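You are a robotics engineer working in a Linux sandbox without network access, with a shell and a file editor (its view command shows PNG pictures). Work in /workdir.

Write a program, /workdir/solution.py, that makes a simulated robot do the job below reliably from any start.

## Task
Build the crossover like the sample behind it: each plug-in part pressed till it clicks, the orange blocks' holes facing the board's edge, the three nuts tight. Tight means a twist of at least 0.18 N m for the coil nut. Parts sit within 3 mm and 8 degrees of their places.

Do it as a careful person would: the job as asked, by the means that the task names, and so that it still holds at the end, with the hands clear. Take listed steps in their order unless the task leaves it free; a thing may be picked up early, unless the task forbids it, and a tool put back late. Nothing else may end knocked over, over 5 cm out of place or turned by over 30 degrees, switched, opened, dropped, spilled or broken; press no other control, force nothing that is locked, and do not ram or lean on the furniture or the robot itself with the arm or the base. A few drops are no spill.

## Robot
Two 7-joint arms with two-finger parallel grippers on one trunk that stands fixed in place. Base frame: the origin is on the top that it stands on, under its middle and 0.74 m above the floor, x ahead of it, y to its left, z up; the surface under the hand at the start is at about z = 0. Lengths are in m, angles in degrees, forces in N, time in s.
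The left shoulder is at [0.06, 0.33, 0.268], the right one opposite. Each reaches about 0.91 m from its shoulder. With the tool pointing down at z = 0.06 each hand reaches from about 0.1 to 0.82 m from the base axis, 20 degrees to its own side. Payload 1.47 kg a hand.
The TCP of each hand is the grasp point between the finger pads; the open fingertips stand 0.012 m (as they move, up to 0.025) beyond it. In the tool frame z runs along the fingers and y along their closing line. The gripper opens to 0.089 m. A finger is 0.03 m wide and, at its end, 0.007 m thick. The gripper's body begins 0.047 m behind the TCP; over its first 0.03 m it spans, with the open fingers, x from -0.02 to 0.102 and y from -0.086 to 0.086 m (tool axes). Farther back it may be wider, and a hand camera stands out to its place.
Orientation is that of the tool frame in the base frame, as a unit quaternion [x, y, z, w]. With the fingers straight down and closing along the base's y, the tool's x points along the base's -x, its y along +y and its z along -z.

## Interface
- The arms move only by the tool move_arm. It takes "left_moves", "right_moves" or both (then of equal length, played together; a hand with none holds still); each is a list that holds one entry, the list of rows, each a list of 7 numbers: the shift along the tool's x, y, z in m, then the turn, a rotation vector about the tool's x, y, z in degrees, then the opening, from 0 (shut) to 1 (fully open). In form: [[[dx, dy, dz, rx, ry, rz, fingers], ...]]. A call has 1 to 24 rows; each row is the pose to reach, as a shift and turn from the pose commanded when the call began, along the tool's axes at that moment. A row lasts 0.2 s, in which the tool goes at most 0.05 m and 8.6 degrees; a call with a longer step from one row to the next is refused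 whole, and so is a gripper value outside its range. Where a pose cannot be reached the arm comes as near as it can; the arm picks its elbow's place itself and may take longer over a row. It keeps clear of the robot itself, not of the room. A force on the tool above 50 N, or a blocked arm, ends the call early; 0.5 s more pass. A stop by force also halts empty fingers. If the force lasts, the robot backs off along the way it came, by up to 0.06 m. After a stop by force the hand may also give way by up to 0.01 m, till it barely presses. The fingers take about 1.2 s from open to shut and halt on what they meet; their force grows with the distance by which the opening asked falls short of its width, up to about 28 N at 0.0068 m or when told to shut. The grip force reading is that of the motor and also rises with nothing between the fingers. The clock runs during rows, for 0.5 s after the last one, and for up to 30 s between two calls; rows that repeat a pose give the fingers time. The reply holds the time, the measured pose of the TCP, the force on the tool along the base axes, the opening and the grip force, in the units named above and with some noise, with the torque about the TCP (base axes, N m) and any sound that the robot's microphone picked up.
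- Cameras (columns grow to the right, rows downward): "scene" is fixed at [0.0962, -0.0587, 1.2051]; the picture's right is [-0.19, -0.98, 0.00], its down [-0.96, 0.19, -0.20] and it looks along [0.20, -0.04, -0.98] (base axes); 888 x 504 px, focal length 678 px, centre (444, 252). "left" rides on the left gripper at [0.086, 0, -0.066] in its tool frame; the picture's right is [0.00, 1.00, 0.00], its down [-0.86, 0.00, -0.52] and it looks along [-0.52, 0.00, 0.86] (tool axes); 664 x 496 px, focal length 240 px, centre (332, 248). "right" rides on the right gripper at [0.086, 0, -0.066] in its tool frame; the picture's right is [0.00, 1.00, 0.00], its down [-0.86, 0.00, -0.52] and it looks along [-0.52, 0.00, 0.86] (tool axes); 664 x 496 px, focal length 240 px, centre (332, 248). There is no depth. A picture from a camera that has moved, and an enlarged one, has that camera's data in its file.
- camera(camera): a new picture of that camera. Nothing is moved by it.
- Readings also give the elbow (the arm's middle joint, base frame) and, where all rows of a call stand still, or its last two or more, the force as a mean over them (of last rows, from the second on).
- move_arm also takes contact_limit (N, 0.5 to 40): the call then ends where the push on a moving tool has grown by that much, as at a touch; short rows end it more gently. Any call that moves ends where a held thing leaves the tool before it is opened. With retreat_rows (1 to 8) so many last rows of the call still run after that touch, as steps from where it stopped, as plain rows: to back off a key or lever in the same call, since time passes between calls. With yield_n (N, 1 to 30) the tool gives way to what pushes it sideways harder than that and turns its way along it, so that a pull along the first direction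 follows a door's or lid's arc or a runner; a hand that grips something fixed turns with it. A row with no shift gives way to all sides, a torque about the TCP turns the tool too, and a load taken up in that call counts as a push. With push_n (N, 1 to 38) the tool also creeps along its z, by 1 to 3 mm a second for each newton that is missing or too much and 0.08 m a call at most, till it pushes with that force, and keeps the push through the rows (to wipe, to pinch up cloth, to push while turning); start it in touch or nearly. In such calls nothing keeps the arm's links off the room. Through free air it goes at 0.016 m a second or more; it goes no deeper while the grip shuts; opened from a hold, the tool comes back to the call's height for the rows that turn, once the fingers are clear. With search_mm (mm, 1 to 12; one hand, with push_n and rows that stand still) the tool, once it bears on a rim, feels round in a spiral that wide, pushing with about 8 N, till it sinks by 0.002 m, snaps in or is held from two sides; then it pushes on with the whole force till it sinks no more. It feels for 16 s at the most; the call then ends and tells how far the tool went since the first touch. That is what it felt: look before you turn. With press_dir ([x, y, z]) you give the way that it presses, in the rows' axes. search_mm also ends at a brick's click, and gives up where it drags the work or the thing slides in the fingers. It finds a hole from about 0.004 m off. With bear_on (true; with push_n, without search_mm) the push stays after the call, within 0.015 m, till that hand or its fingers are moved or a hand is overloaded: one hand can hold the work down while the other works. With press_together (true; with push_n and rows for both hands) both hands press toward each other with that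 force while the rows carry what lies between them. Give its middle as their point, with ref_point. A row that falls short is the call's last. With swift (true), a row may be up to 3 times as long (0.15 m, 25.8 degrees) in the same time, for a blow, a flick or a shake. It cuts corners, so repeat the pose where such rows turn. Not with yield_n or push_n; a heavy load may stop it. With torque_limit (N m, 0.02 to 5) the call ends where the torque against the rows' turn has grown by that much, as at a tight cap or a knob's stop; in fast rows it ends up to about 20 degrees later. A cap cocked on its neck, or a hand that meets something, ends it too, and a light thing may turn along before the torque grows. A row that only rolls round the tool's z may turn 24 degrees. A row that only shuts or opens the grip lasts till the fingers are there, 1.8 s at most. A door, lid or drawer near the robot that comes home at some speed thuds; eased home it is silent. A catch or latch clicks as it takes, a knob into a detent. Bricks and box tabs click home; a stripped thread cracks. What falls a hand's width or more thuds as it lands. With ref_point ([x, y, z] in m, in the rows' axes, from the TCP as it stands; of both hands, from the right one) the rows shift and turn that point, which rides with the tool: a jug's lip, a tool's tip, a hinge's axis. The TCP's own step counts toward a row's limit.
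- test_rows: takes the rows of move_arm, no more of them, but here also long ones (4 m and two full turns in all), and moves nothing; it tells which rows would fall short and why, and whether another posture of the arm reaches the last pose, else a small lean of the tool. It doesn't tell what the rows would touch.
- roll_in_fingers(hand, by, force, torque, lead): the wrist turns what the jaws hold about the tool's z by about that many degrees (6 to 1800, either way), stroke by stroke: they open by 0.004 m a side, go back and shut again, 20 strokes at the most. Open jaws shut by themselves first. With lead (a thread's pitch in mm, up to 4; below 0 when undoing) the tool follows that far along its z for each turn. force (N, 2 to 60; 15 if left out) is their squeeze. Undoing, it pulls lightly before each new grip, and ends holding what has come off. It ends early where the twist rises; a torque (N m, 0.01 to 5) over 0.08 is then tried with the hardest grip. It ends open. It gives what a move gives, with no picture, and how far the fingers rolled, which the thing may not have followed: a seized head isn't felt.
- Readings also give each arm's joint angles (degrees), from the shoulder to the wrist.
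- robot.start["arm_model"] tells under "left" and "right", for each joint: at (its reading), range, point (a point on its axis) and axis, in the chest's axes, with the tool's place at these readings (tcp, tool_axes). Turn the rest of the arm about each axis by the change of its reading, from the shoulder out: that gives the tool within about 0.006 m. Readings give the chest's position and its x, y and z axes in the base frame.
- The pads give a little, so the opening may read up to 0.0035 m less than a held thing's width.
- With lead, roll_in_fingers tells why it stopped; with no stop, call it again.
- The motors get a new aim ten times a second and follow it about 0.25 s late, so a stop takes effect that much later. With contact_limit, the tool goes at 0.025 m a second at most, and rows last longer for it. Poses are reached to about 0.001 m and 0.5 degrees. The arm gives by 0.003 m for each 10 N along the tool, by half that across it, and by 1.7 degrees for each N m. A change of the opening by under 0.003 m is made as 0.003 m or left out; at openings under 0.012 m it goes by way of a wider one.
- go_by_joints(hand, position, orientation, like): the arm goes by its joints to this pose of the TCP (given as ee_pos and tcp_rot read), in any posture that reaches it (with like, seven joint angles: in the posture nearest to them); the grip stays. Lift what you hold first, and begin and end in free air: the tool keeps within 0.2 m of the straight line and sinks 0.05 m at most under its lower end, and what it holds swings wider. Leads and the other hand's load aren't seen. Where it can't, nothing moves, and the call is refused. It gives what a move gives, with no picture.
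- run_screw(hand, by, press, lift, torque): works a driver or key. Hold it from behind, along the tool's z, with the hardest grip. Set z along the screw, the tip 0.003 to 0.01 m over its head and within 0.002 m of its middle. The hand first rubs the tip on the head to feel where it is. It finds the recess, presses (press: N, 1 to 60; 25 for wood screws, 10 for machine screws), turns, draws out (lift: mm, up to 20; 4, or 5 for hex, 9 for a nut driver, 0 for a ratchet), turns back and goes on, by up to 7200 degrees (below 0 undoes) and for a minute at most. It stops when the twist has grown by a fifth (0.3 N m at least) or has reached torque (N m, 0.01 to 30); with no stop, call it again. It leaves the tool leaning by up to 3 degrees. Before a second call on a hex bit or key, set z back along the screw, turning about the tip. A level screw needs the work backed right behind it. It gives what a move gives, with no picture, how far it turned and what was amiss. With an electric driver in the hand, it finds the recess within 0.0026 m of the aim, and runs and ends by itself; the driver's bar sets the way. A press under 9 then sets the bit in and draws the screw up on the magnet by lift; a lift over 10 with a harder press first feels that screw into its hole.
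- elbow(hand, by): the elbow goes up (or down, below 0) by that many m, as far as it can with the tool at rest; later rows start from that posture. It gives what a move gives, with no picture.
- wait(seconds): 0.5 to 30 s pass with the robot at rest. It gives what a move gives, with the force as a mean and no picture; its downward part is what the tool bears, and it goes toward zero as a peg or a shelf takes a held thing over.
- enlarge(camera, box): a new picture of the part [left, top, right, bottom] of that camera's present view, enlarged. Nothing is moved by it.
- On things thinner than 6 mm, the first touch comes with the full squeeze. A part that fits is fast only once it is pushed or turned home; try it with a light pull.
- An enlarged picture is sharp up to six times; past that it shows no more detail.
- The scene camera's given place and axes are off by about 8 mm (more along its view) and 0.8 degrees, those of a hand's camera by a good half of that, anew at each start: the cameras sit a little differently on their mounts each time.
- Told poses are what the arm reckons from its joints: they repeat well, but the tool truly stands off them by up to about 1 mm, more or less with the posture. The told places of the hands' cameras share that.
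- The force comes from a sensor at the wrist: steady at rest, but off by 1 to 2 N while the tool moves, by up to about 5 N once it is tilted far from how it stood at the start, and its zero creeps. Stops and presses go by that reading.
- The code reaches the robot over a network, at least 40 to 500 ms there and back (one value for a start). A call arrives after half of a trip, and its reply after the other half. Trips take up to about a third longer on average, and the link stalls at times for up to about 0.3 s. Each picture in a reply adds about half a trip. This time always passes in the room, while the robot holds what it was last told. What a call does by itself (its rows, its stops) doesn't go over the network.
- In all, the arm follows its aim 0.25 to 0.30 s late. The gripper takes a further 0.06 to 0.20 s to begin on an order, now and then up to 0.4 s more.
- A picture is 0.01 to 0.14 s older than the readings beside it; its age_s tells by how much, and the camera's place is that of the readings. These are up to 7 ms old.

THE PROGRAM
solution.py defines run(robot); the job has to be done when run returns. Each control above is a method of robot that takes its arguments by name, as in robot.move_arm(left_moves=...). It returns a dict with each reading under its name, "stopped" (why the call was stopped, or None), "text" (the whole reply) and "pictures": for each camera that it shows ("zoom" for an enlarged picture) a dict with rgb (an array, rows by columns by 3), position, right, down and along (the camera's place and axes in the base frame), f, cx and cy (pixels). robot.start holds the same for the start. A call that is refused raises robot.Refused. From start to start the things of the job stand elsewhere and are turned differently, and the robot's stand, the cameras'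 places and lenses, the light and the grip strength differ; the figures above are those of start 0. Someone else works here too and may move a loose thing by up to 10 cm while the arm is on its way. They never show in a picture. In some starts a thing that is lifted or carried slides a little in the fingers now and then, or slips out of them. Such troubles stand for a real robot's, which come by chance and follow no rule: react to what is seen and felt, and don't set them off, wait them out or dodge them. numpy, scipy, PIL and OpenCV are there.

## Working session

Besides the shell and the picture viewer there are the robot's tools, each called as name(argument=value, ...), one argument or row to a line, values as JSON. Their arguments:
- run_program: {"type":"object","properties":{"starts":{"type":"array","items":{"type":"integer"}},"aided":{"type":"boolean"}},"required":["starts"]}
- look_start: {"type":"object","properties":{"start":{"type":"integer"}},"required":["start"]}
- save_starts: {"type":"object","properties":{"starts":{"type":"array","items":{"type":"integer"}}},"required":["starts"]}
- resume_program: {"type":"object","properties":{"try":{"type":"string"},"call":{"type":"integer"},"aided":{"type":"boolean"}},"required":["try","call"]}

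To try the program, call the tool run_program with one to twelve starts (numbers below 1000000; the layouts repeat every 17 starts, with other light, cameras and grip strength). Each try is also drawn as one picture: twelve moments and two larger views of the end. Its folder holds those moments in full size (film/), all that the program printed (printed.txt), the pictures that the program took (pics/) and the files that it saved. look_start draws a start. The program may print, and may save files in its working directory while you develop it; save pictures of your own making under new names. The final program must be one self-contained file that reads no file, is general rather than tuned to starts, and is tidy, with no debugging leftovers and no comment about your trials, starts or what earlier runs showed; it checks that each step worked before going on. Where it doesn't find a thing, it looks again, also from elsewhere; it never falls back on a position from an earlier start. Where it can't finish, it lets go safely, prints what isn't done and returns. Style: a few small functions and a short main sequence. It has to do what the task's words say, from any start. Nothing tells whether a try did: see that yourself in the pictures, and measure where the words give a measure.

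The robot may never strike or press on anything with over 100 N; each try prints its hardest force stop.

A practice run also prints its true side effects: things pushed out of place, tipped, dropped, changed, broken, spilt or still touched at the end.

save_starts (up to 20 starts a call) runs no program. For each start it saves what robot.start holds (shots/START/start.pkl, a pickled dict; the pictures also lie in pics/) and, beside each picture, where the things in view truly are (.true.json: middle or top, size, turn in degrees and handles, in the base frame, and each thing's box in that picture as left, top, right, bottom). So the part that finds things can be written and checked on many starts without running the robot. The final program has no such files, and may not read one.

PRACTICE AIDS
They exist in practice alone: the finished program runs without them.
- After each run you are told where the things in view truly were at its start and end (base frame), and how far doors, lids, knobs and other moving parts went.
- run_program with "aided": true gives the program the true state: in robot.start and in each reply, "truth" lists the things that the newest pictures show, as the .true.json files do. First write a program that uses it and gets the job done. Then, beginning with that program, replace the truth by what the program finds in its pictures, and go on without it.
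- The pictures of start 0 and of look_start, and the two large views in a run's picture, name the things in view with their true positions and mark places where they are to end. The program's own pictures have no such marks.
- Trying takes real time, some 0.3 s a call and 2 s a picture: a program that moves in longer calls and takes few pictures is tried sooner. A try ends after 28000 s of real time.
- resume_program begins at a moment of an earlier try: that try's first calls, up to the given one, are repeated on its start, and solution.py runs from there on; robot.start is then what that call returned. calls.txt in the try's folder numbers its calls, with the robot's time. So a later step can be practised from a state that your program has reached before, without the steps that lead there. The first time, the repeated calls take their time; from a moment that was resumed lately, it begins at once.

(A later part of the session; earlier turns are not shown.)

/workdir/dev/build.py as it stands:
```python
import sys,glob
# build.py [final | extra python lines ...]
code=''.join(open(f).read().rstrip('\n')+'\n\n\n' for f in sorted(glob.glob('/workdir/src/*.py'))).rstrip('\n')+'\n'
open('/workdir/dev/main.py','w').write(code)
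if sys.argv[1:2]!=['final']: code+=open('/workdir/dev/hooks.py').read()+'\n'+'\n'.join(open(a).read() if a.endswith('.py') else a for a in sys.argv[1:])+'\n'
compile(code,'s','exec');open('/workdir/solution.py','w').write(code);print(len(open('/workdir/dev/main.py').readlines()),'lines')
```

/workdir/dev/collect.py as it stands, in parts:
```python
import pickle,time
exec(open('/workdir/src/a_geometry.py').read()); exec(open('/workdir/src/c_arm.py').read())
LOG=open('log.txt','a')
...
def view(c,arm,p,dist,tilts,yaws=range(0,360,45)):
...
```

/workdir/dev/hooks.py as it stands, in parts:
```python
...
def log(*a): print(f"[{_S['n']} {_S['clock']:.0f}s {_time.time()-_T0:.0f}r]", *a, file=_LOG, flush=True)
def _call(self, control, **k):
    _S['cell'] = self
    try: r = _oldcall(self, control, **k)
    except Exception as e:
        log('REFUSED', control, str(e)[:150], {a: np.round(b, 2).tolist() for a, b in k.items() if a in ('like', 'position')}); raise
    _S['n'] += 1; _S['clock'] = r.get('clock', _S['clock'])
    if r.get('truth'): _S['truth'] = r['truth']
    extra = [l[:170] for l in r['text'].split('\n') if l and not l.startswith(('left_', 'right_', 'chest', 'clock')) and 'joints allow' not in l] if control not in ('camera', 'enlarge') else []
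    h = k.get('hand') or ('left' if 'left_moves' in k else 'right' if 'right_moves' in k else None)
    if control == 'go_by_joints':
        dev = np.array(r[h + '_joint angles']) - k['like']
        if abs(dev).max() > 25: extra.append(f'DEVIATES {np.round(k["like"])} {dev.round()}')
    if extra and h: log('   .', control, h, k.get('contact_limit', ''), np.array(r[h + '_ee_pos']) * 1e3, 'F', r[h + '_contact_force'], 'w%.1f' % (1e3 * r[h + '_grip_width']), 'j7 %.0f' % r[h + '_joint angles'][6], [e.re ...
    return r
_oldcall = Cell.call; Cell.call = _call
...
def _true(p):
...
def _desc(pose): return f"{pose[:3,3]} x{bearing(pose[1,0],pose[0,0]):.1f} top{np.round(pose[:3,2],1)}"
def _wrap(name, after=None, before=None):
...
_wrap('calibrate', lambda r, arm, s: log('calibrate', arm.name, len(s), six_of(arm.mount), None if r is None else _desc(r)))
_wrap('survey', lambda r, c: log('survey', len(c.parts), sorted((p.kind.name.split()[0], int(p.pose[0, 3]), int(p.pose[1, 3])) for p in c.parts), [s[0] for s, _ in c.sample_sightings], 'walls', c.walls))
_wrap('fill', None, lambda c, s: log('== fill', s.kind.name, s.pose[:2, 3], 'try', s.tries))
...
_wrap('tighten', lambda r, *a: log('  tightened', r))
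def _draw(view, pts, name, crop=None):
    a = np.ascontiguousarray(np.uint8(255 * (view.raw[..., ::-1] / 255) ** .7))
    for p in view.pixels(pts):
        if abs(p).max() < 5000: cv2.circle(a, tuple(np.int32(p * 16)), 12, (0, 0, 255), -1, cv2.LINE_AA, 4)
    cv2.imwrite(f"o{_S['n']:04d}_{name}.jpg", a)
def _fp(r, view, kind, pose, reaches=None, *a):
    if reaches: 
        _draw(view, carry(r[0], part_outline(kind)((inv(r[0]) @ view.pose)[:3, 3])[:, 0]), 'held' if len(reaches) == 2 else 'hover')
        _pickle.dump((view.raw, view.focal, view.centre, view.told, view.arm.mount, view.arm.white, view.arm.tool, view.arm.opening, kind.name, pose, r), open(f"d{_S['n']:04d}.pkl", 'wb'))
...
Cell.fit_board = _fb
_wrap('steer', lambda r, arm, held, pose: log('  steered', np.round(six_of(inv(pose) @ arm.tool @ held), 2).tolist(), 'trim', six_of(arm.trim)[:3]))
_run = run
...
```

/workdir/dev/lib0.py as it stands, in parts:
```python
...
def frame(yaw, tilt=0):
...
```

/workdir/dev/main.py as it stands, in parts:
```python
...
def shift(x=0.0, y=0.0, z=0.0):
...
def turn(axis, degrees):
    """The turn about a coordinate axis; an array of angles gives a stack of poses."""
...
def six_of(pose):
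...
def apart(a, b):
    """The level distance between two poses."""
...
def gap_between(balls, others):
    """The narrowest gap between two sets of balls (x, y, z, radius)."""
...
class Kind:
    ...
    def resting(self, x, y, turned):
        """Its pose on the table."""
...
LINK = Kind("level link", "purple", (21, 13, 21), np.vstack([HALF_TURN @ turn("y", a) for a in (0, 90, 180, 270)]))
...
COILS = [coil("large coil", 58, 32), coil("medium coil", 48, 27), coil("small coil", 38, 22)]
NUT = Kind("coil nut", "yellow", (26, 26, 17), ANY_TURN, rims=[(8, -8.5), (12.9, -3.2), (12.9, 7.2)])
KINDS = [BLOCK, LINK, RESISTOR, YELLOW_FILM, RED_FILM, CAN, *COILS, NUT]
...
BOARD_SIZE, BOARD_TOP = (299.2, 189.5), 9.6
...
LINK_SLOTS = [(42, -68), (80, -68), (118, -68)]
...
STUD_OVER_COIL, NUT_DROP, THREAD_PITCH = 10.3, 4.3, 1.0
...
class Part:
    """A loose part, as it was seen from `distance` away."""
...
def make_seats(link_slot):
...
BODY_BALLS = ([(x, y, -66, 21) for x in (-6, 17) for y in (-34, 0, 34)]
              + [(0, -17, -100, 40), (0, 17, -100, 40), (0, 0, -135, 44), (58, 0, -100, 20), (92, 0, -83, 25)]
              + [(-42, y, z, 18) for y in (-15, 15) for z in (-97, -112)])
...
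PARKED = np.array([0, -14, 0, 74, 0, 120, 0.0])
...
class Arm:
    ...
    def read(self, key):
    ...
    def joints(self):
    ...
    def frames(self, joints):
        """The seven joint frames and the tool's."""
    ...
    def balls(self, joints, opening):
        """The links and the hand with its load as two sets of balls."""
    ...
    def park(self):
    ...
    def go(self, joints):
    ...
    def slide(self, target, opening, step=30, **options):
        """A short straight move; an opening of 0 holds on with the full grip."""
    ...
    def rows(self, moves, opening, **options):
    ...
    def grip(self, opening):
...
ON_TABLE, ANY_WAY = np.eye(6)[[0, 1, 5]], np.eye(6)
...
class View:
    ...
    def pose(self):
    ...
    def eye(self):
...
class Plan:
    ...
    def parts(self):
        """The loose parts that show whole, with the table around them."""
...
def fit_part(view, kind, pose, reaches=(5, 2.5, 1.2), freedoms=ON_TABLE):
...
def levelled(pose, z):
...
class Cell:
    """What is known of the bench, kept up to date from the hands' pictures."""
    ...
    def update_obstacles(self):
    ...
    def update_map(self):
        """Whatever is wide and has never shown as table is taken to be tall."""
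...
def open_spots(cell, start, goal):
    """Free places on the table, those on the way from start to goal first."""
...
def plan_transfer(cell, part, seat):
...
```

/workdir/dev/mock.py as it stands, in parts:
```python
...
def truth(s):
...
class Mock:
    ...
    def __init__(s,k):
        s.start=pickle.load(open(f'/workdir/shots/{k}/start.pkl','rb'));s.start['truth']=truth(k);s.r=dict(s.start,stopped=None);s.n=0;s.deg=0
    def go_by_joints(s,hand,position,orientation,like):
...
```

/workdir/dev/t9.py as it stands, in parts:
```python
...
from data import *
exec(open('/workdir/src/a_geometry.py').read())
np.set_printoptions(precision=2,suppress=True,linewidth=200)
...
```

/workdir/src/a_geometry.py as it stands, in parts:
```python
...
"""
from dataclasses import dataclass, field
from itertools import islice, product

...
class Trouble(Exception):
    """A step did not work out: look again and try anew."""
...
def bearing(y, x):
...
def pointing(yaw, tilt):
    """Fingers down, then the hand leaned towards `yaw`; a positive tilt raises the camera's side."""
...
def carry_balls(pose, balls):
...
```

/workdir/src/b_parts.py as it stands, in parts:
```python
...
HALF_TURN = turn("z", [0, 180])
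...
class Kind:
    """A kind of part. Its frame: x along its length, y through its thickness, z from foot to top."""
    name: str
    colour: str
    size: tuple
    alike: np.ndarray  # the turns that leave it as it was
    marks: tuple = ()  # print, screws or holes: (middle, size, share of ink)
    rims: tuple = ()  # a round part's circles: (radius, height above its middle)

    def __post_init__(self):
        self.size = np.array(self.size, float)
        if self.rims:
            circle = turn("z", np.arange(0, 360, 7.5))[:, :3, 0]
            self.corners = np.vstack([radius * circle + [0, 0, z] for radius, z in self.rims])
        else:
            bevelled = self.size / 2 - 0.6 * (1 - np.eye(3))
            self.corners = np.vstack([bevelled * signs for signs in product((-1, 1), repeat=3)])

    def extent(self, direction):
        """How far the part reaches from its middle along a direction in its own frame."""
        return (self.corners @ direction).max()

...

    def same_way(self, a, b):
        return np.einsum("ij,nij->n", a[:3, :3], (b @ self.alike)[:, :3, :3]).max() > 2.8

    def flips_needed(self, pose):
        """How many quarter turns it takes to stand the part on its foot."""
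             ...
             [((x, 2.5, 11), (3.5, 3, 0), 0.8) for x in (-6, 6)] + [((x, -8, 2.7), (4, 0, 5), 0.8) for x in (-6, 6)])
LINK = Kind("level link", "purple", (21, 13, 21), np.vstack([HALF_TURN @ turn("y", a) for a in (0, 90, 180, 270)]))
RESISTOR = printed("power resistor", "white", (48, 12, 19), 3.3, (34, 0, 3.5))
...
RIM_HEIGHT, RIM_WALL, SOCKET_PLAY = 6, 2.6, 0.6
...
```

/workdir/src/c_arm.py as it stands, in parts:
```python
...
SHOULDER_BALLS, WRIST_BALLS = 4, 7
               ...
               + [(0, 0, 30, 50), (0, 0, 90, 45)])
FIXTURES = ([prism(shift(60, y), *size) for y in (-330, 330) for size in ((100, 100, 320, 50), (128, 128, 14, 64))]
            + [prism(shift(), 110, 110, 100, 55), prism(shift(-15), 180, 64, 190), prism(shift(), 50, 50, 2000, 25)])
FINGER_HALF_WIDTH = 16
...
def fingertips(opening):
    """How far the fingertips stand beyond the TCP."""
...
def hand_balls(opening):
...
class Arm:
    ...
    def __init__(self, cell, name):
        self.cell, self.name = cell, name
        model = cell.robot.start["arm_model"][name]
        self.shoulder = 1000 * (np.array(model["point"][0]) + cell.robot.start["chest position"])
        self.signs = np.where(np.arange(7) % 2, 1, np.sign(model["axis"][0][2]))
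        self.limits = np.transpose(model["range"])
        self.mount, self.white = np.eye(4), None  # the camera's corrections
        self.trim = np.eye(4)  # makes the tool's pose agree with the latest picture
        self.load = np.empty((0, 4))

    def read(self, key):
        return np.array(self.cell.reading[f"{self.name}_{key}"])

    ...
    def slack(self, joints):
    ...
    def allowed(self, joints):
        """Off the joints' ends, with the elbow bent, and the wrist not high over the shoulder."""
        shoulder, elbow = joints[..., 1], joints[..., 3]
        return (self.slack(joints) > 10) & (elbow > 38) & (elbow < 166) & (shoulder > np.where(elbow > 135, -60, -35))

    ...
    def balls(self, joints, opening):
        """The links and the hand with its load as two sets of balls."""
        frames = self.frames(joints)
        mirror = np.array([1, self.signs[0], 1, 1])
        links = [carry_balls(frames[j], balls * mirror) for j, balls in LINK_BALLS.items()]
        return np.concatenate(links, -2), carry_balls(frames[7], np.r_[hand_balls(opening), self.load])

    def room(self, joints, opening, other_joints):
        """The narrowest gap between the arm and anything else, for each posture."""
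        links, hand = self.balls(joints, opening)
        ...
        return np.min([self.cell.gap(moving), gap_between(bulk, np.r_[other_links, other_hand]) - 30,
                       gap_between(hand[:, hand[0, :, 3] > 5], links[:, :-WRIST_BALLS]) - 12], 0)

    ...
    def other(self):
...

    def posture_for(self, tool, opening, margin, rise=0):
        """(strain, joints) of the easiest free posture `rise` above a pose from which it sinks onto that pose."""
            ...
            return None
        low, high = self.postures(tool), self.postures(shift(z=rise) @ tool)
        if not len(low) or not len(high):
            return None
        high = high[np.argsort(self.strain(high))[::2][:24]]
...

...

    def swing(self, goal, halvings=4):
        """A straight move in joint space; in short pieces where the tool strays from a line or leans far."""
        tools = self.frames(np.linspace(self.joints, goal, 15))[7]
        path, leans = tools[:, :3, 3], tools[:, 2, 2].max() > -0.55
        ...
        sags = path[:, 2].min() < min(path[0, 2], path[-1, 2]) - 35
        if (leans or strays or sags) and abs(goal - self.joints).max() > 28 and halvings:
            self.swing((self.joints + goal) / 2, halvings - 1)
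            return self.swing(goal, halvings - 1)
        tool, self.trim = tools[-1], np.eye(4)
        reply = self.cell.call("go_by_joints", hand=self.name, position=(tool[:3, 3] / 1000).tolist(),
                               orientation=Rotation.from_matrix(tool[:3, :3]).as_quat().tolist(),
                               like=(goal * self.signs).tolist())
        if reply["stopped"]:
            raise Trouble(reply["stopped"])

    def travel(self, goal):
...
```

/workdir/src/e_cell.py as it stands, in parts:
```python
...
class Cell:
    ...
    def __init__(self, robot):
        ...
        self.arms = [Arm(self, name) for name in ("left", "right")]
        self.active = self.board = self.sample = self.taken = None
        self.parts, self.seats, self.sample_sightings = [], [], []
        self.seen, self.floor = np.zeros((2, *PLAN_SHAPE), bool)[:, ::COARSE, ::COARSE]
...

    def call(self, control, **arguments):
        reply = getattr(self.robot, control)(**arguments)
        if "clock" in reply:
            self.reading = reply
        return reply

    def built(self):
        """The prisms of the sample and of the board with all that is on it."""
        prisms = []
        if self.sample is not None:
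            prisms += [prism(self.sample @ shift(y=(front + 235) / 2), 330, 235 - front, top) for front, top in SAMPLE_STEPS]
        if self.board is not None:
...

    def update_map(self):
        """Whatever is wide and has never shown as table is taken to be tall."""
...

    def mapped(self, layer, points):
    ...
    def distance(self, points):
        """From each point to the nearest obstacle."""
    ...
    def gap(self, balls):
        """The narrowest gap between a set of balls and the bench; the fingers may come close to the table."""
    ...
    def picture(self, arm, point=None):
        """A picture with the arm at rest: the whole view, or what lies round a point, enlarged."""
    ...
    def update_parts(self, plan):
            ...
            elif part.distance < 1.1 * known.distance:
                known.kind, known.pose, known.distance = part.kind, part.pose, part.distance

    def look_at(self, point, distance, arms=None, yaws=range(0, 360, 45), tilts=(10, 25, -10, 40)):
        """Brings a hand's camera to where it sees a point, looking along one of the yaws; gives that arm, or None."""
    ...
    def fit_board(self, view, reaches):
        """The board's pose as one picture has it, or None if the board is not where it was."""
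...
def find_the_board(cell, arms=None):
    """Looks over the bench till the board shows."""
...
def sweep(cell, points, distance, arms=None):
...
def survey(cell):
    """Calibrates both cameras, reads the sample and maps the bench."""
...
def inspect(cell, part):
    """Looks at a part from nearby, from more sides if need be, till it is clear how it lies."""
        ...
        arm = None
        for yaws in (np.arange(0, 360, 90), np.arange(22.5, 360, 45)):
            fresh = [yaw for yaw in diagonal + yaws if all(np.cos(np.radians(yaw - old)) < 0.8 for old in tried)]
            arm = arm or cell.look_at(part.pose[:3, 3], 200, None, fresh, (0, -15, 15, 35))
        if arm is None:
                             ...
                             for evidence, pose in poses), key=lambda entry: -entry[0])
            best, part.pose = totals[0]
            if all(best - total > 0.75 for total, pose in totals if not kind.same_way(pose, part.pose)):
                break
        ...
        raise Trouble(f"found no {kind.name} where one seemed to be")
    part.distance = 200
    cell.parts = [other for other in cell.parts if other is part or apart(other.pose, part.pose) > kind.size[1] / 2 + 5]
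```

View /workdir/view/a.png

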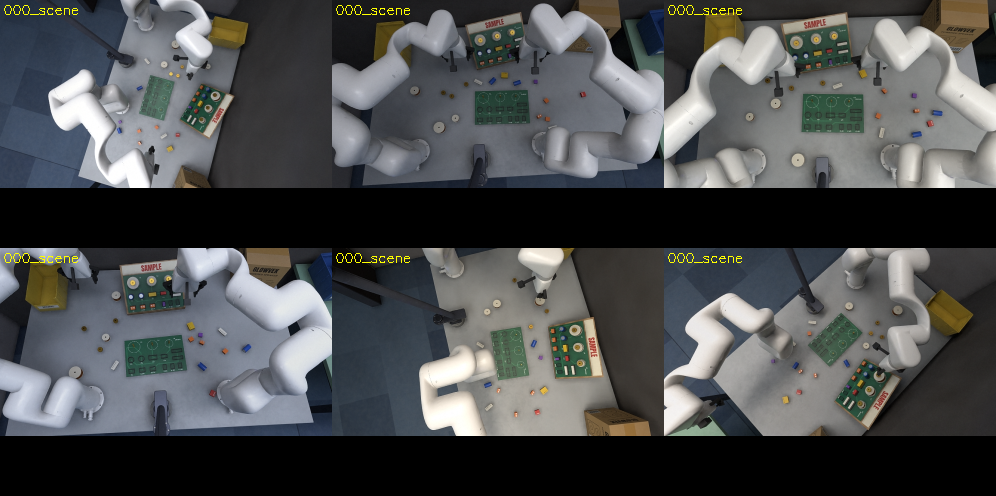

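```bash
cd /workdir && cat > dev/plantest.py <<'E'
import sys,time;sys.path.insert(0,'/workdir/dev')
from mock import *
exec(open('/workdir/dev/main.py').read());np.set_printoptions(precision=0,suppress=True,linewidth=200)
def world(k):
    m=Mock(k);c=Cell(m)
    for a in c.arms:
        t=a.frames(PARKED)[7];m.go_by_joints(a.name,t[:3,3]/1e3,Rot.from_matrix(t[:3,:3]).as_quat(),PARKED*a.signs)
    c.reading=m.r;c.active=c.arms[1]
    for t in truth(k):
        p=np.array(t['centre'])*1e3;s=np.array(t['size'])*1e3
        if 'board' in t['name']: c.board=shift(*p[:2],BOARD_TOP)@turn('z',t['yaw']);continue
        kind=min(KINDS,key=lambda K:norm(np.sort(K.size)-np.sort(s)))
        if 'sample' in t['name']: continue
        c.parts.append(Part(kind,kind.resting(*p[:2],turn('z',t['yaw'])@turn('x',t['tilt']))))
    x=max(c.board[0,3]+190,430);near=[p.pose[0,3]+30 for p in c.parts if abs(p.pose[1,3]-c.board[1,3])<180];x=max([x]+near)
    c.sample=shift(x+25,c.board[1,3])@turn('z',-90);c.seats=make_seats(LINK_SLOTS[0])
    c.seen[:]=True;c.floor[:]=(c.grid[...,0]<560)|(abs(c.grid[...,1]-c.board[1,3])<600);c.floor&=(c.grid[...,0]>-100)&(c.grid[...,0]<760)
    c.update_map();return m,c
def settle(m,c,a,q):
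    t=a.frames(q)[7];c.reading=m.go_by_joints(a.name,t[:3,3]/1e3,Rot.from_matrix(t[:3,:3]).as_quat(),q*a.signs)
if __name__=='__main__':
  for k in map(int,sys.argv[1:] or range(17)):
    m,c=world(k);out=[];T=0;n=0;fl=0;tmax=0
    for seat in sorted(c.seats,key=lambda s:2 if s.kind is NUT else s.kind in COILS):
        ps=[p for p in c.parts if p.kind is seat.kind]
        if not ps: ps=[Part(seat.kind,seat.kind.resting(*next(open_spots(c,np.zeros(3),np.array([400,-300,0])))[:2],np.eye(4)))];c.parts+=ps
        p=ps[0];c.taken=p;c.update_obstacles();p0=p.pose[:2,3].copy()
        try:
            for i in range(6):
                t=time.time();tr=plan_transfer(c,p,seat);tmax=max(tmax,time.time()-t);T+=time.time()-t;n+=1;fl+=int(tr.pick.joints[5]<0)+int(tr.joints[5]<0)
                p.pose=tr.target;c.active=tr.pick.arm
                if tr.seat: break
            else: out.append(('LOOP',seat.kind.name,p0))
        except Trouble as e: out.append((seat.kind.name[:10],p0,i,'seat',(c.board@seat.pose)[:2,3]))
        c.parts.remove(p);c.taken=None;seat.filled=True;c.update_obstacles()
    print(k,'n',n,'flipped',fl,'t %.0f max %.1f'%(T,tmax),*out,flush=True)
E
(python dev/plantest.py 0 1 2 3 4 5 6 7 8 > /tmp/a.txt & python dev/plantest.py 9 10 11 12 13 14 15 16 > /tmp/b.txt; wait); cat /tmp/a.txt /tmp/b.txt | sed 's/array//g' | cut -c1-330
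```

```text
0 n 28 flipped 12 t 17 max 2.7
1 n 26 flipped 8 t 16 max 1.7
2 n 28 flipped 8 t 19 max 2.4
3 n 24 flipped 7 t 22 max 3.4
4 n 29 flipped 8 t 18 max 1.6
5 n 25 flipped 7 t 14 max 2.1
6 n 28 flipped 9 t 25 max 2.8
7 n 28 flipped 7 t 24 max 2.3
8 n 29 flipped 10 t 20 max 1.4
9 n 25 flipped 5 t 14 max 1.2
10 n 28 flipped 2 t 23 max 2.8
11 n 28 flipped 12 t 24 max 2.1 ('level link', ([ 400., -300.]), 0, 'seat', ([ 185., -300.]))
12 n 28 flipped 7 t 21 max 1.8 ('red film c', ([  62., -248.]), 0, 'seat', ([255., -25.]))
13 n 27 flipped 13 t 17 max 1.6
14 n 23 flipped 1 t 15 max 1.3 ('power resi', ([  77., -259.]), 0, 'seat', ([ 259., -163.]))
15 n 28 flipped 4 t 25 max 2.1
16 n 23 flipped 2 t 16 max 1.4 ('power resi', ([ 317., -454.]), 0, 'seat', ([111., -40.])) ('power resi', ([307., 104.]), 0, 'seat', ([114.,  -2.]))
```

```bash
cd /workdir && cp -r src /tmp/src_old && python - <<'E'
def sub(f,*pairs):
    s=open(f).read()
    for a,b in pairs:
        assert s.count(a)==1,(f,a,s.count(a));s=s.replace(a,b)
    open(f,'w').write(s)
sub('src/a_geometry.py',("from dataclasses import dataclass, field\nfrom itertools import islice, product","from dataclasses import dataclass\nfrom itertools import chain, islice, product"))
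sub('src/b_parts.py',
("""    rims: tuple = ()  # a round part's circles: (radius, height above its middle)

    def __post_init__(self):
        self.size = np.array(self.size, float)
""","""    rims: tuple = ()  # a round part's circles: (radius, height above its middle)
    looks: np.ndarray = None  # the turns that leave it looking as it did, if there are more of them

    def __post_init__(self):
        self.size = np.array(self.size, float)
        self.looks = self.alike if self.looks is None else self.looks
"""),
("""    def same_way(self, a, b):
        return np.einsum("ij,nij->n", a[:3, :3], (b @ self.alike)[:, :3, :3]).max() > 2.8
""","""    def nearest(self, pose, old):
        \"\"\"Of the poses that look like this one, that which is turned least from an old one.\"\"\"
        return max(pose @ self.looks, key=lambda other: np.vdot(other[:3, :3], old[:3, :3]))

    def same_way(self, a, b):
        return np.vdot(self.nearest(a, b)[:3, :3], b[:3, :3]) > 2.8
"""),
("""LINK = Kind("level link", "purple", (21, 13, 21), np.vstack([HALF_TURN @ turn("y", a) for a in (0, 90, 180, 270)]))""",
"""LINK = Kind("level link", "purple", (21, 13, 21), HALF_TURN,
            looks=np.vstack([HALF_TURN @ turn("y", angle) for angle in (0, 90, 180, 270)]))"""))
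sub('src/c_arm.py',
("((100, 100, 320, 50), (128, 128, 14, 64))]","((132, 132, 320, 66), (140, 140, 14, 70))]"),
("links[:, :-WRIST_BALLS]) - 12], 0)","links[:, :-WRIST_BALLS]) - 25], 0)"),
("return (self.slack(joints) > 10) & (elbow > 38)","return (self.slack(joints) > 10) & (abs(joints[..., 0]) < 140) & (elbow > 38)"),
("    def posture_for(self, tool, opening, margin, rise=0):","    def posture_for(self, tool, opening, margin, rise=0, any_wrist=False):"),
("""        if not len(low) or not len(high):
""","""        high = high[(high[:, 5] > 8) | any_wrist]
        if not len(low) or not len(high):
"""),
("""        \"\"\"A straight move in joint space; in short pieces where the tool strays from a line or leans far.\"\"\"
""","""        \"\"\"A straight move in joint space; in short pieces where the tool strays, leans far or is refused.\"\"\"
"""),
("""        if (leans or strays or sags) and abs(goal - self.joints).max() > 28 and halvings:
            self.swing((self.joints + goal) / 2, halvings - 1)
            return self.swing(goal, halvings - 1)
        tool, self.trim = tools[-1], np.eye(4)
        reply = self.cell.call("go_by_joints", hand=self.name, position=(tool[:3, 3] / 1000).tolist(),
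                               orientation=Rotation.from_matrix(tool[:3, :3]).as_quat().tolist(),
                               like=(goal * self.signs).tolist())
        if reply["stopped"]:
            raise Trouble(reply["stopped"])
""","""        step, self.trim = abs(goal - self.joints).max(), np.eye(4)
        if step < 28 or not (leans or strays or sags or min(goal[5], self.joints[5]) < 0):
            try:
                reply = self.cell.call("go_by_joints", hand=self.name, position=(path[-1] / 1000).tolist(),
                                       orientation=Rotation.from_matrix(tools[-1, :3, :3]).as_quat().tolist(),
                                       like=(goal * self.signs).tolist())
                if reply["stopped"] or abs(goal - self.joints).max() > 40:
                    raise Trouble("the arm did not get to where it was sent")
                return
            except self.cell.robot.Refused:
                if step < 14:
                    raise
        self.swing((self.joints + goal) / 2)
        self.swing(goal)
"""),
("def swing(self, goal, halvings=4):","def swing(self, goal):"),
)
sub('src/e_cell.py',
("""        self.active = self.board = self.sample = self.taken = None
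""","""        self.active = self.board = self.sample = None
        self.taken = self.holding = None  # the part that is being moved, and the pick that has it
        self.clicked, self.doubts = False, []  # doubts: places that want another look
"""),
("""        if "clock" in reply:
            self.reading = reply
        return reply
""","""        if "clock" in reply:
            self.reading = reply
        self.clicked |= "heard: snap" in reply["text"]
        if (pick := self.holding) and ("left the tool" in reply["text"] or pick.arm.opening < pick.width - 5):
            self.holding = None
            self.doubts.append(pick.arm.tool[:2, 3])
            raise Trouble(f"the {pick.kind.name} slipped out")
        return reply
"""),
("known.kind, known.pose, known.distance = part.kind, part.pose, part.distance","known.kind, known.pose, known.distance = part.kind, part.kind.nearest(part.pose, known.pose), part.distance"),
("""            best, part.pose = totals[0]
""","""            best, part.pose = totals[0][0], kind.nearest(totals[0][1], part.pose)
"""),
("""        for yaws in (np.arange(0, 360, 90), np.arange(22.5, 360, 45)):
""","""        for distance, yaws in product((200, 290), (np.arange(0, 360, 90), np.arange(22.5, 360, 45))):
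"""),
("arm = arm or cell.look_at(part.pose[:3, 3], 200, None, fresh, (0, -15, 15, 35))","arm = arm or cell.look_at(part.pose[:3, 3], distance, None, fresh, (0, -15, 15, 35))"),
("    part.distance = 200\n","    part.distance = norm(plan.view.eye - part.pose[:3, 3])\n"),
)
sub('src/c_arm.py',("""        self.load = np.empty((0, 4))

    def read""","""
    def read"""),
("""        return np.concatenate(links, -2), carry_balls(frames[7], np.r_[hand_balls(opening), self.load])
""","""        hand = hand_balls(opening)
        if (pick := self.cell.holding) and pick.arm is self:
            hand = np.r_[[[*inv(pick.hold)[:3, 3], norm(pick.kind.size) / 2.3]], hand]
        return np.concatenate(links, -2), carry_balls(frames[7], hand)
"""))
E
cat > src/f_plan.py <<'E'
# ---------------------------------------------------------------- planning how to move a part

HOVER = 65
FLIP_TILT = 60  # a part taken with this tilt stands a quarter turn higher once the hand leans 30 degrees back


@dataclass(eq=False)
class Pick:
    """A way to take hold of a part."""
    arm: Arm
    kind: Kind
    hold: np.ndarray  # the tool's pose in the part's frame
    width: float
    opening: float
    joints: np.ndarray  # hovering above it
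    strain: float
    flip: bool


@dataclass(eq=False)
class Transfer:
    """A pick and where it takes the part: to a seat, or to another place on the table."""
    pick: Pick
    target: np.ndarray  # the part's pose at the end
    joints: np.ndarray  # hovering above that
    seat: Seat = None


def grip_height(kind):
    """How far above a part's foot the fingertips must stay when it is seated."""
    return 4.5 if kind in COILS or kind is NUT else RIM_HEIGHT + 2.5


def grasp(kind, pose, yaw, tilt, height, style):
    """The tool's pose for a grasp with the fingers' lowest corner at a height, and the width between them."""
    tool, lean = pointing(yaw, tilt), turn("z", yaw)[:3, 0]
    width = 2 * kind.extent(tool[:3, 1] @ pose[:3, :3])
    cos, sin = np.cos(np.radians(tilt)), np.sin(np.radians(tilt))
    beyond = {"middle": 12 * sin,
              "flip": min(12 * sin, kind.extent(-lean @ pose[:3, :3]) - FINGER_HALF_WIDTH * cos),
              "near edge": min(12 * sin, 4 - kind.extent(lean @ pose[:3, :3]) + FINGER_HALF_WIDTH * cos)}[style]
    tips = [*pose[:2, 3], height + FINGER_HALF_WIDTH * abs(sin)] - beyond * lean
    return shift(*tips) @ tool @ shift(z=-fingertips(width)), width


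def picks(cell, kind, pose, tilts, height, style="middle", wanted=lambda arm, hold, width: True):
    """The free grasps of a part, easiest first for each tilt."""
    round_top = kind.rims and abs(pose[2, 2]) > 0.9
    yaws = bearing(*pose[[1, 0], np.argmin(abs(pose[2, :3]))]) + np.arange(0, 360, 30 if round_top else 90)
    if style == "flip":
        yaws = [yaw for yaw in yaws if kind.flips_needed(turn("y", -90) @ turn("z", -yaw) @ pose) < kind.flips_needed(pose)]
    for tilt in tilts:
        found = []
        for arm, yaw in product(cell.arms, yaws):
            tool, width = grasp(kind, pose, yaw, tilt, height, style)
            hold = inv(pose) @ tool
            for spare in (16, 8) if wanted(arm, hold, width) else ():
                if free := arm.posture_for(tool, width + spare, 1.5, HOVER):
                    strain = free[0] + 50 * (arm is not cell.active) + 5 * (16 - spare)
                    found.append(Pick(arm, kind, hold, width, width + spare, free[1], strain, style == "flip"))
                    break
        yield from sorted(found, key=lambda pick: pick.strain)


def open_spots(cell, start, goal):
    """Free places on the table, those on the way from start to goal first."""
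    spots = np.array([(x, y, 0.0) for x in range(140, 520, 20) for y in range(-600, 600, 20)])
    room = cell.distance(spots) * cell.mapped(cell.seen, spots)
    cost = norm(spots - goal, axis=1) + 0.6 * norm(spots - start, axis=1) - 4 * np.minimum(room, 90)
    cost += sum(4 * np.maximum(300 - norm(spots[:, :2] - arm.shoulder[:2], axis=1), 0) for arm in cell.arms)
    cost[room < 48] = np.inf
    while np.isfinite(cost.min()):
        spot = spots[cost.argmin()]
        cost[norm(spots - spot, axis=1) < 90] = np.inf
        yield spot


class Planner:
    """Searches for chains of transfers that bring a kind of part to a seat."""

    def __init__(self, cell, seat):
        self.cell, self.seat, self.kind = cell, seat, seat.kind
        self.goal, self.known = cell.board @ seat.pose, {}

    def at_seat(self, arm, hold, width):
        """(strain, joints, the part's pose) for the easiest way to have a part, so held, in the seat; or None."""
        ways = []
        for target in self.goal @ self.kind.alike:
            tool = target @ hold
            key = (arm, *np.rint(12 * tool[:3, :3]).ravel())
            if key not in self.known:
                self.known[key] = tool[2, 2] < 0 and arm.posture_for(tool, width + 7, 1, HOVER, any_wrist=True)
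            if self.known[key]:
                ways.append((*self.known[key], target))
        return min(ways, key=lambda way: way[0], default=None)

    def fittings(self, pose):
        """Transfers that take an upright part to the seat, easiest first; a nut needs the hand straight above it."""
        for tilts in [(0,)] + [(25, -25)] * (self.kind is not NUT):
            ways = [(pick, *self.at_seat(pick.arm, pick.hold, pick.width))
                    for pick in picks(self.cell, self.kind, pose, tilts, grip_height(self.kind), wanted=self.at_seat)]
            for pick, _, joints, target in sorted(ways, key=lambda way: way[0].strain + way[1]):
                yield Transfer(pick, target, joints, self.seat)

    def stagings(self, pick, pose):
        """Transfers that set a held part down on the table."""
        tool = pose @ pick.hold
        yaw = bearing(-tool[0, 1], tool[1, 1])
        turned = turn("y", -90 * pick.flip) @ turn("z", -yaw) @ shift(*-pose[:3, 3]) @ pose
        for spot in islice(open_spots(self.cell, pose[:3, 3], self.goal[:3, 3]), 10):
            found = []
            for spin in turn("z", yaw + np.arange(0, 360, 45)):
                target = self.kind.resting(*spot[:2], spin @ turned)
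                if free := pick.arm.posture_for(shift(z=2) @ target @ pick.hold, pick.opening, 2.5, HOVER):
                    found.append((free[0], Transfer(pick, target, free[1])))
            yield from (transfer for _, transfer in sorted(found, key=lambda entry: entry[0])[:4])

    def transfers(self, pose, stops):
        """The first transfers of chains with so many stops on the table, one for each pick."""
        if stops == 0:
            yield from self.fittings(pose)
            return
        flips, choices = self.kind.flips_needed(pose), []
        if flips:
            choices.append(picks(self.cell, self.kind, pose, [FLIP_TILT], 1.5, "flip"))
        if stops > flips:
            choices.append(islice(picks(self.cell, self.kind, pose, (0, 20, -20, 40, -30, 60), 2), 4))
            choices.append(islice(picks(self.cell, self.kind, pose, (45, 60), 1.5, "near edge"), 2))
        for pick in chain(*choices):
            stagings = islice(self.stagings(pick, pose), 16 if stops == 1 else 8)
            yield from islice((each for each in stagings if next(self.transfers(each.target, stops - 1), None)), 1)

    def next_transfer(self, part):
        """The best next move for a part, or a less good one for each time that it went wrong."""
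        flips = self.kind.flips_needed(part.pose)
        options = list(islice(chain(*(self.transfers(part.pose, flips + extra) for extra in (0, 1))), 1 + part.tries))
        if not options:
            raise Trouble(f"found no way to bring the {self.kind.name} to its place")
        return options[part.tries % len(options)]
E
git init -q . 2>/dev/null; mv src/f_job.py /tmp/f_job_old.py; cat > src/g_job.py <<'E'
E
python dev/build.py final; sed -i 's/tr=plan_transfer(c,p,seat)/tr=Planner(c,seat).next_transfer(p)/' dev/plantest.py; sed -i "s/s.r=dict(s.start,stopped=None)/s.r=dict(s.start,stopped=None,text='')/" dev/mock.py
(python dev/plantest.py 0 1 2 3 4 5 6 7 8 > /tmp/a.txt & python dev/plantest.py 9 10 11 12 13 14 15 16 > /tmp/b.txt; wait); cat /tmp/a.txt /tmp/b.txt | sed 's/array//g' | cut -c1-330
```

```text
1148 lines
0 n 27 flipped 3 t 16 max 1.5
1 n 26 flipped 0 t 24 max 3.4
2 n 28 flipped 2 t 20 max 2.1
3 n 26 flipped 0 t 20 max 3.1
4 n 30 flipped 3 t 12 max 1.5
5 n 25 flipped 4 t 8 max 1.0
6 n 30 flipped 1 t 18 max 2.6
7 n 27 flipped 0 t 17 max 1.8
8 n 30 flipped 0 t 16 max 1.2
9 n 26 flipped 0 t 16 max 2.2
10 n 27 flipped 0 t 23 max 2.8
11 n 28 flipped 9 t 14 max 1.0
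12 n 27 flipped 0 t 21 max 3.3 ('red film c', ([  62., -248.]), 0, 'seat', ([255., -25.]))
13 n 27 flipped 7 t 12 max 1.3
14 n 23 flipped 0 t 8 max 0.7 ('power resi', ([  77., -259.]), 0, 'seat', ([ 259., -163.]))
15 n 29 flipped 0 t 15 max 2.5
16 n 28 flipped 0 t 14 max 1.2
```

```bash
cd /workdir && cat > src/g_job.py <<'E'
# ---------------------------------------------------------------- handling a part

NUT_TORQUE = 0.24


def lift(arm, opening):
    """Straight up, till the fingers are above all that stands on the table."""
    arm.slide(shift(z=max(HOVER + 30 - arm.tool[2, 3], 40)) @ arm.tool, opening)


def let_go(arm, opening):
    arm.cell.holding = None
    arm.grip(opening)
    lift(arm, opening)


def measure_held(cell, pick, held, loose_way):
    """The pose of a held part in the tool's frame. One picture tells its place only across one more direction."""
    tool = pick.arm.tool
    view = cell.picture(pick.arm, (tool @ held)[:3, 3])
    freedoms = np.array([[*tool[:3, 1], 0, 0, 0], [*loose_way, 0, 0, 0], ANY_WAY[5]])
    pose, score = fit_part(view, pick.kind, pick.arm.tool @ held, (5, 2.5, 1.2), freedoms)
    return inv(pick.arm.tool) @ pose if score > 0.3 else held


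def pick_up(cell, part, pick):
    """Takes hold of a part, once a last look has shown that it is still there."""
    arm, kind = pick.arm, part.kind
    arm.other.park()
    arm.grip(pick.opening)
    arm.go(pick.joints)
    pose, score = fit_part(cell.picture(arm, part.pose[:3, 3]), kind, part.pose, (4, 2, 1.2))
    if score < 0.4 or apart(pose, part.pose) > 5:
        raise Trouble(f"the {kind.name} has moved")
    part.pose = pose
    arm.slide(pose @ pick.hold, pick.opening, contact_limit=6)
    if arm.tool[2, 3] > (pose @ pick.hold)[2, 3] + 3:
        lift(arm, pick.opening)
        raise Trouble(f"the fingers met something on their way to the {kind.name}")
    arm.grip(0)
    if not -4 < arm.opening - pick.width < 2:
        let_go(arm, pick.opening)
        raise Trouble(f"the fingers did not get the {kind.name}")
    cell.holding = pick
    cell.parts.remove(part)


def set_down(cell, part, transfer):
    """Lowers a held part onto the table and leaves it there."""
    pick, arm = transfer.pick, transfer.pick.arm
    arm.go(transfer.joints)
    arm.slide(shift(z=1) @ transfer.target @ pick.hold, 0, contact_limit=5)
    part.pose = transfer.target
    cell.parts.append(part)
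    let_go(arm, pick.opening)


def locate_seat(cell, arm, on_board, reaches):
    """The pose of a seat, from a picture of the board round it."""
    board = cell.fit_board(cell.picture(arm), reaches)
    if board is None:
        cell.board_lost = True
        raise Trouble("the board has moved")
    return levelled(board @ on_board, (board @ on_board)[2, 3])


def enter(cell, transfer, held):
    """Lowers a held part into its socket or onto its stud till it bears; gives its pose in the tool and its seat's."""
    arm, seat = transfer.pick.arm, transfer.seat
    on_board = inv(cell.board) @ transfer.target
    arm.go(transfer.joints)
    target = locate_seat(cell, arm, on_board, (8, 4, 2, 1.2))
    held = measure_held(cell, transfer.pick, held, (0, 0, 1))
    arm.slide(shift(z=seat.entry + 6) @ target @ inv(held), 0, contact_limit=8)
    target = locate_seat(cell, arm, on_board, (2.5, 1.2))
    arm.slide(shift(z=seat.entry + 3) @ target @ inv(held), 0)
    for search in (4, 6, None):
        arm.slide(shift(z=-3) @ target @ inv(held), 0, step=2 if seat.entry < 12 else 5, contact_limit=8)
        if cell.clicked or (arm.tool @ held)[2, 3] < target[2, 3] + seat.entry - 2.3:
            return held, target
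        if search:
            arm.rows([np.zeros(6)] * 3, 0, push_n=8, search_mm=search, press_dir=(-arm.tool[2, :3]).tolist())
            target[:2, 3] = (arm.tool @ held)[:2, 3]
    lift(arm, 0)
    raise Trouble(f"the {seat.kind.name} does not go into its place")


def press(cell, arm, forces):
    """Pushes down ever harder till it clicks."""
    for force in forces:
        if not cell.clicked:
            arm.slide(shift(z=-6 - force / 3) @ arm.tool, 0, step=1.5, contact_limit=force)


def click_home(cell, part, pick, target):
    """Presses a plug-in part till it clicks: in the grip, then from above; else takes it out again."""
    arm, opening, gripping = pick.arm, pick.width + 7, pick.arm.tool
    press(cell, arm, (22, 33))
    if not cell.clicked and part.kind is not LINK:
        above = shift(*target[:3, 3] + [0, 0, part.kind.size[2] / 2 + fingertips(0) + 6]) @ gripping @ shift(*-gripping[:3, 3] @ gripping[:3, :3])
        let_go(arm, opening)
        arm.grip(0)
        arm.slide(above, 0, contact_limit=8)
        press(cell, arm, (25, 38))
        lift(arm, 0)
        if not cell.clicked:
            arm.grip(opening)
            arm.slide(gripping, opening, contact_limit=8)
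            arm.grip(0)
            cell.holding = pick
    if not cell.clicked:
        lift(arm, 0)
        if part.kind is LINK:  # its foot looks like its other edges: try the next one
            part.pose, pick.hold = part.pose @ turn("y", 90), turn("y", -90) @ pick.hold
        raise Trouble(f"the {part.kind.name} does not click")


def free_roll(arm):
    """How far the wrist is free to roll back and ahead."""
    rolls, reach = np.arange(0, 161, 10), []
    for way in (-1, 1):
        joints = arm.joints + np.outer(way * rolls, np.eye(7)[6])
        links, hand = arm.balls(joints, 40)
        free = (arm.cell.gap(hand[:, -len(BODY_BALLS):]) > 6) & (abs(joints[:, 6]) < 160)
        free &= gap_between(hand, links[:, :-WRIST_BALLS]) > 25
        reach.append(rolls[np.r_[free[1:], False].argmin()])
    return reach


def tighten(cell, arm, held):
    """Runs a nut down its stud, stroke by stroke, till the twist rises; tells whether it did."""
    opening, turned = NUT.size[0] + 9, 0
    cell.holding = None
    arm.grip(opening)
    arm.slide(arm.tool @ shift(x=held[0, 3]), opening)
    while turned < 4000:
        back, ahead = free_roll(arm)
        back = min(back, 150 - ahead)
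        if back > 0:
            arm.rows([np.eye(6)[5] * roll for roll in np.linspace(0, -back, back // 23 + 2)[1:]], opening)
        reply = cell.call("roll_in_fingers", hand=arm.name, by=int(max(back + ahead, 10)), force=15, torque=NUT_TORQUE, lead=THREAD_PITCH)
        turned += max(back + ahead, 10)
        if "rose to the torque" in reply["text"] or "on nothing" in reply["text"]:
            return "rose to the torque" in reply["text"]
    return False


def fit(cell, part, transfer):
    """Puts a held part into its seat and makes it fast."""
    pick, arm, seat = transfer.pick, transfer.pick.arm, transfer.seat
    held = measure_held(cell, pick, inv(pick.hold), np.cross(arm.tool[:3, 1], [0, 0, 1]))
    lift(arm, 0)
    cell.clicked = False
    held, target = enter(cell, transfer, held)
    if seat.kind is NUT:
        seat.done = tighten(cell, arm, held)
    elif seat.kind in COILS:
        seat.done = (arm.tool @ held)[2, 3] < target[2, 3] + 3
    else:
        click_home(cell, part, pick, target)
        seat.done = True
    seat.filled = True
    let_go(arm, max(pick.width + 7, arm.opening))


# ---------------------------------------------------------------- the job

def find_part(cell, kind):
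    """The handiest loose part of a kind; looks over the bench again if none is known."""
    for x, y in product((330, 150, 520), (0, 250, -250, 500, -500, 700, -700)):
        if parts := [part for part in cell.parts if part.kind is kind]:
            return min(parts, key=lambda part: (part.tries, apart(part.pose, cell.active.tool)))
        sweep(cell, [(x, y)], 300)
    raise Trouble(f"found no {kind.name}")


def advance(cell, seat):
    """Moves a part one step towards a seat: turns it upright, hands it on by way of the table, or fits it."""
    part = find_part(cell, seat.kind)
    try:
        inspect(cell, part)
        cell.take(part)
        transfer = Planner(cell, seat).next_transfer(part)
        pick_up(cell, part, transfer.pick)
        if transfer.seat:
            fit(cell, part, transfer)
        else:
            lift(transfer.pick.arm, 0)
            set_down(cell, part, transfer)
        part.tries = 0
    except Trouble:
        part.tries += 1
        if pick := cell.holding:
            set_down(cell, part, Transfer(pick, part.pose, pick.joints))
        raise
    finally:
        cell.take(None)


def free_hands(cell):
    """Lets go of what a hand still holds, on whatever lies below it."""
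    if pick := cell.holding:
        cell.holding = None
        pick.arm.slide(shift(z=-pick.arm.tool[2, 3]) @ pick.arm.tool, 0, contact_limit=4)
        cell.doubts.append(pick.arm.tool[:2, 3])
        let_go(pick.arm, pick.opening)
    for arm in cell.arms:
        if arm.tool[2, 3] < HOVER + 20:
            lift(arm, arm.opening)


def look_again(cell):
    """Clears up what went wrong since the last step."""
    if cell.board_lost:
        find_the_board(cell)
        cell.board_lost = False
    while cell.doubts:
        sweep(cell, [cell.doubts.pop()], 300)


def urgency(cell, seat):
    stage = 2 if seat.kind is NUT else seat.kind in COILS
    nearest = min((apart(part.pose, cell.active.tool) for part in cell.parts if part.kind is seat.kind), default=2000)
    return stage + seat.tries // 3, seat.tries, nearest


def assemble(cell):
    for _ in range(120):
        seats = [seat for seat in cell.seats if not seat.filled and seat.tries < 10 and (not seat.needs or seat.needs.done)]
        if not seats:
            return
        seat = min(seats, key=lambda seat: urgency(cell, seat))
        try:
            look_again(cell)
            advance(cell, seat)
        except Trouble:
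            seat.tries += 1
            free_hands(cell)


def run(robot):
    cell = Cell(robot)
    try:
        survey(cell)
        assemble(cell)
        for arm in cell.arms:
            arm.park()
    except (Trouble, robot.Refused) as trouble:
        print(f"Stopped: {trouble}")
        free_hands(cell)
    for seat in cell.seats:
        if not seat.done:
            print(f"Not done: the {seat.kind.name}")
E
python - <<'E'
def sub(f,*pairs):
    s=open(f).read()
    for a,b in pairs:
        assert s.count(a)==1,(f,a,s.count(a));s=s.replace(a,b)
    open(f,'w').write(s)
sub('src/e_cell.py',("self.clicked, self.doubts = False, []","self.clicked, self.board_lost, self.doubts = False, False, []"),
("""    def update_map(self):""","""    def take(self, part):
        self.taken = part
        self.update_obstacles()

    def update_map(self):"""))
s=open('dev/hooks.py').read()
a=s.index("_wrap('survey'");b=s.index("def _draw")
s=s[:a]+'''def _dump(c, name):
    _pickle.dump(dict(floor=c.floor, seen=c.seen, sample=c.sample, board=c.board, walls=c.walls, parts=[(p.kind.name, p.pose, p.distance, p.tries) for p in c.parts], seats=[(s.filled, s.done, s.tries) for s in c.seats],
        slot=[s for s, _ in c.sample_sightings], arms=[(a.mount, a.white) for a in c.arms], reading={k: v for k, v in c.reading.items() if k != 'pictures'}, active=c.active.name, model=c.robot.start['arm_model'],
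        lens={k: dict(v, rgb=v['rgb'][:, :, :0]) for k, v in c.robot.start['pictures'].items()}), open(name, 'wb'))
_wrap('survey', lambda r, c: log('survey', len(c.parts), ' '.join(sorted(f"{p.kind.name[:3]}({p.pose[0, 3]:.0f},{p.pose[1, 3]:.0f})" for p in c.parts)), [s[0] for s, _ in c.sample_sightings], 'walls', c.walls))
_wrap('advance', None, lambda c, s: (_dump(c, f"s{_S['n']:04d}.pkl"), log('== fill', s.kind.name, s.pose[:2, 3], 'try', s.tries)))
_wrap('inspect', lambda r, c, p: log('inspected', _desc(p.pose), 'flips', p.kind.flips_needed(p.pose), _true(p.pose[:3, 3])))
_wrap('likely_poses', lambda r, *a: log('  likely', np.round(sorted([e for e, p in r])[::-1][:4], 1)))
_ont = Planner.next_transfer
def _nt(self, p):
    t0 = _time.process_time(); r = _ont(self, p); t = p.pose @ r.pick.hold
    log('plan %.1fs' % (_time.process_time() - t0), r.pick.arm.name, 'FIT' if r.seat else 'FLIP' if r.pick.flip else 'SHIFT', 'tilt %.0f' % np.degrees(np.arccos(min(1, -t[2, 2]))), 'w %.0f/%.0f' % (r.pick.width, r.pick.opening), 'to', r.target[:2, 3], 'q', r.pick.joints.round(), r.joints.round()); return r
Planner.next_transfer = _nt
def _mh(r, c, pick, held, way): log('  held', r[:3,3], 'd', r[:3,3] - held[:3,3], 'yaw %.1f' % six_of(inv(held) @ r)[5], 'score %.2f' % _S['score'], 'w %.1f' % pick.arm.opening, _true((pick.arm.tool @ r)[:3, 3]))
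_wrap('measure_held', _mh)
_wrap('fit_edges', lambda r, *a: _S.update(score=r[1]))
_wrap('locate_seat', lambda r, *a: log('  seat', _desc(r), 'score %.2f' % _S['score']))
_wrap('enter', lambda r, c, t, h: log('  entered', (t.pick.arm.tool @ r[0])[:3, 3] - r[1][:3, 3]))
_wrap('tighten', lambda r, *a: log('  tightened', r))
_wrap('fit', lambda r, c, p, t: log('  FITTED', t.seat.kind.name, t.seat.done))
'''+s[b:]
s=s.replace("'held' if len(reaches) == 2 else 'hover'","'held' if a else 'hover'")
s=''.join(l for l in s.splitlines(True) if not l.startswith("_wrap('steer'"))
s=s.replace("if extra and h: log('   .', control, h, k.get('contact_limit', '')","if extra and h: log('   .', control, h, k.get('contact_limit', k.get('by', 'SEARCH' if 'search_mm' in k else ''))")
s=s.replace("""    try: r = _oldcall(self, control, **k)
    except Exception as e:""","""    try: r = _oldcall(self, control, **k)
    except Trouble:
        _S['n'] += 1; log('SLIP', control, [(a.tool[:3, 3].round(), a.opening) for a in self.arms if a is self.active], self.reading['stopped']); raise
    except Exception as e:""")
open('dev/hooks.py','w').write(s)
E
python dev/build.py
```

```text
1407 lines
```

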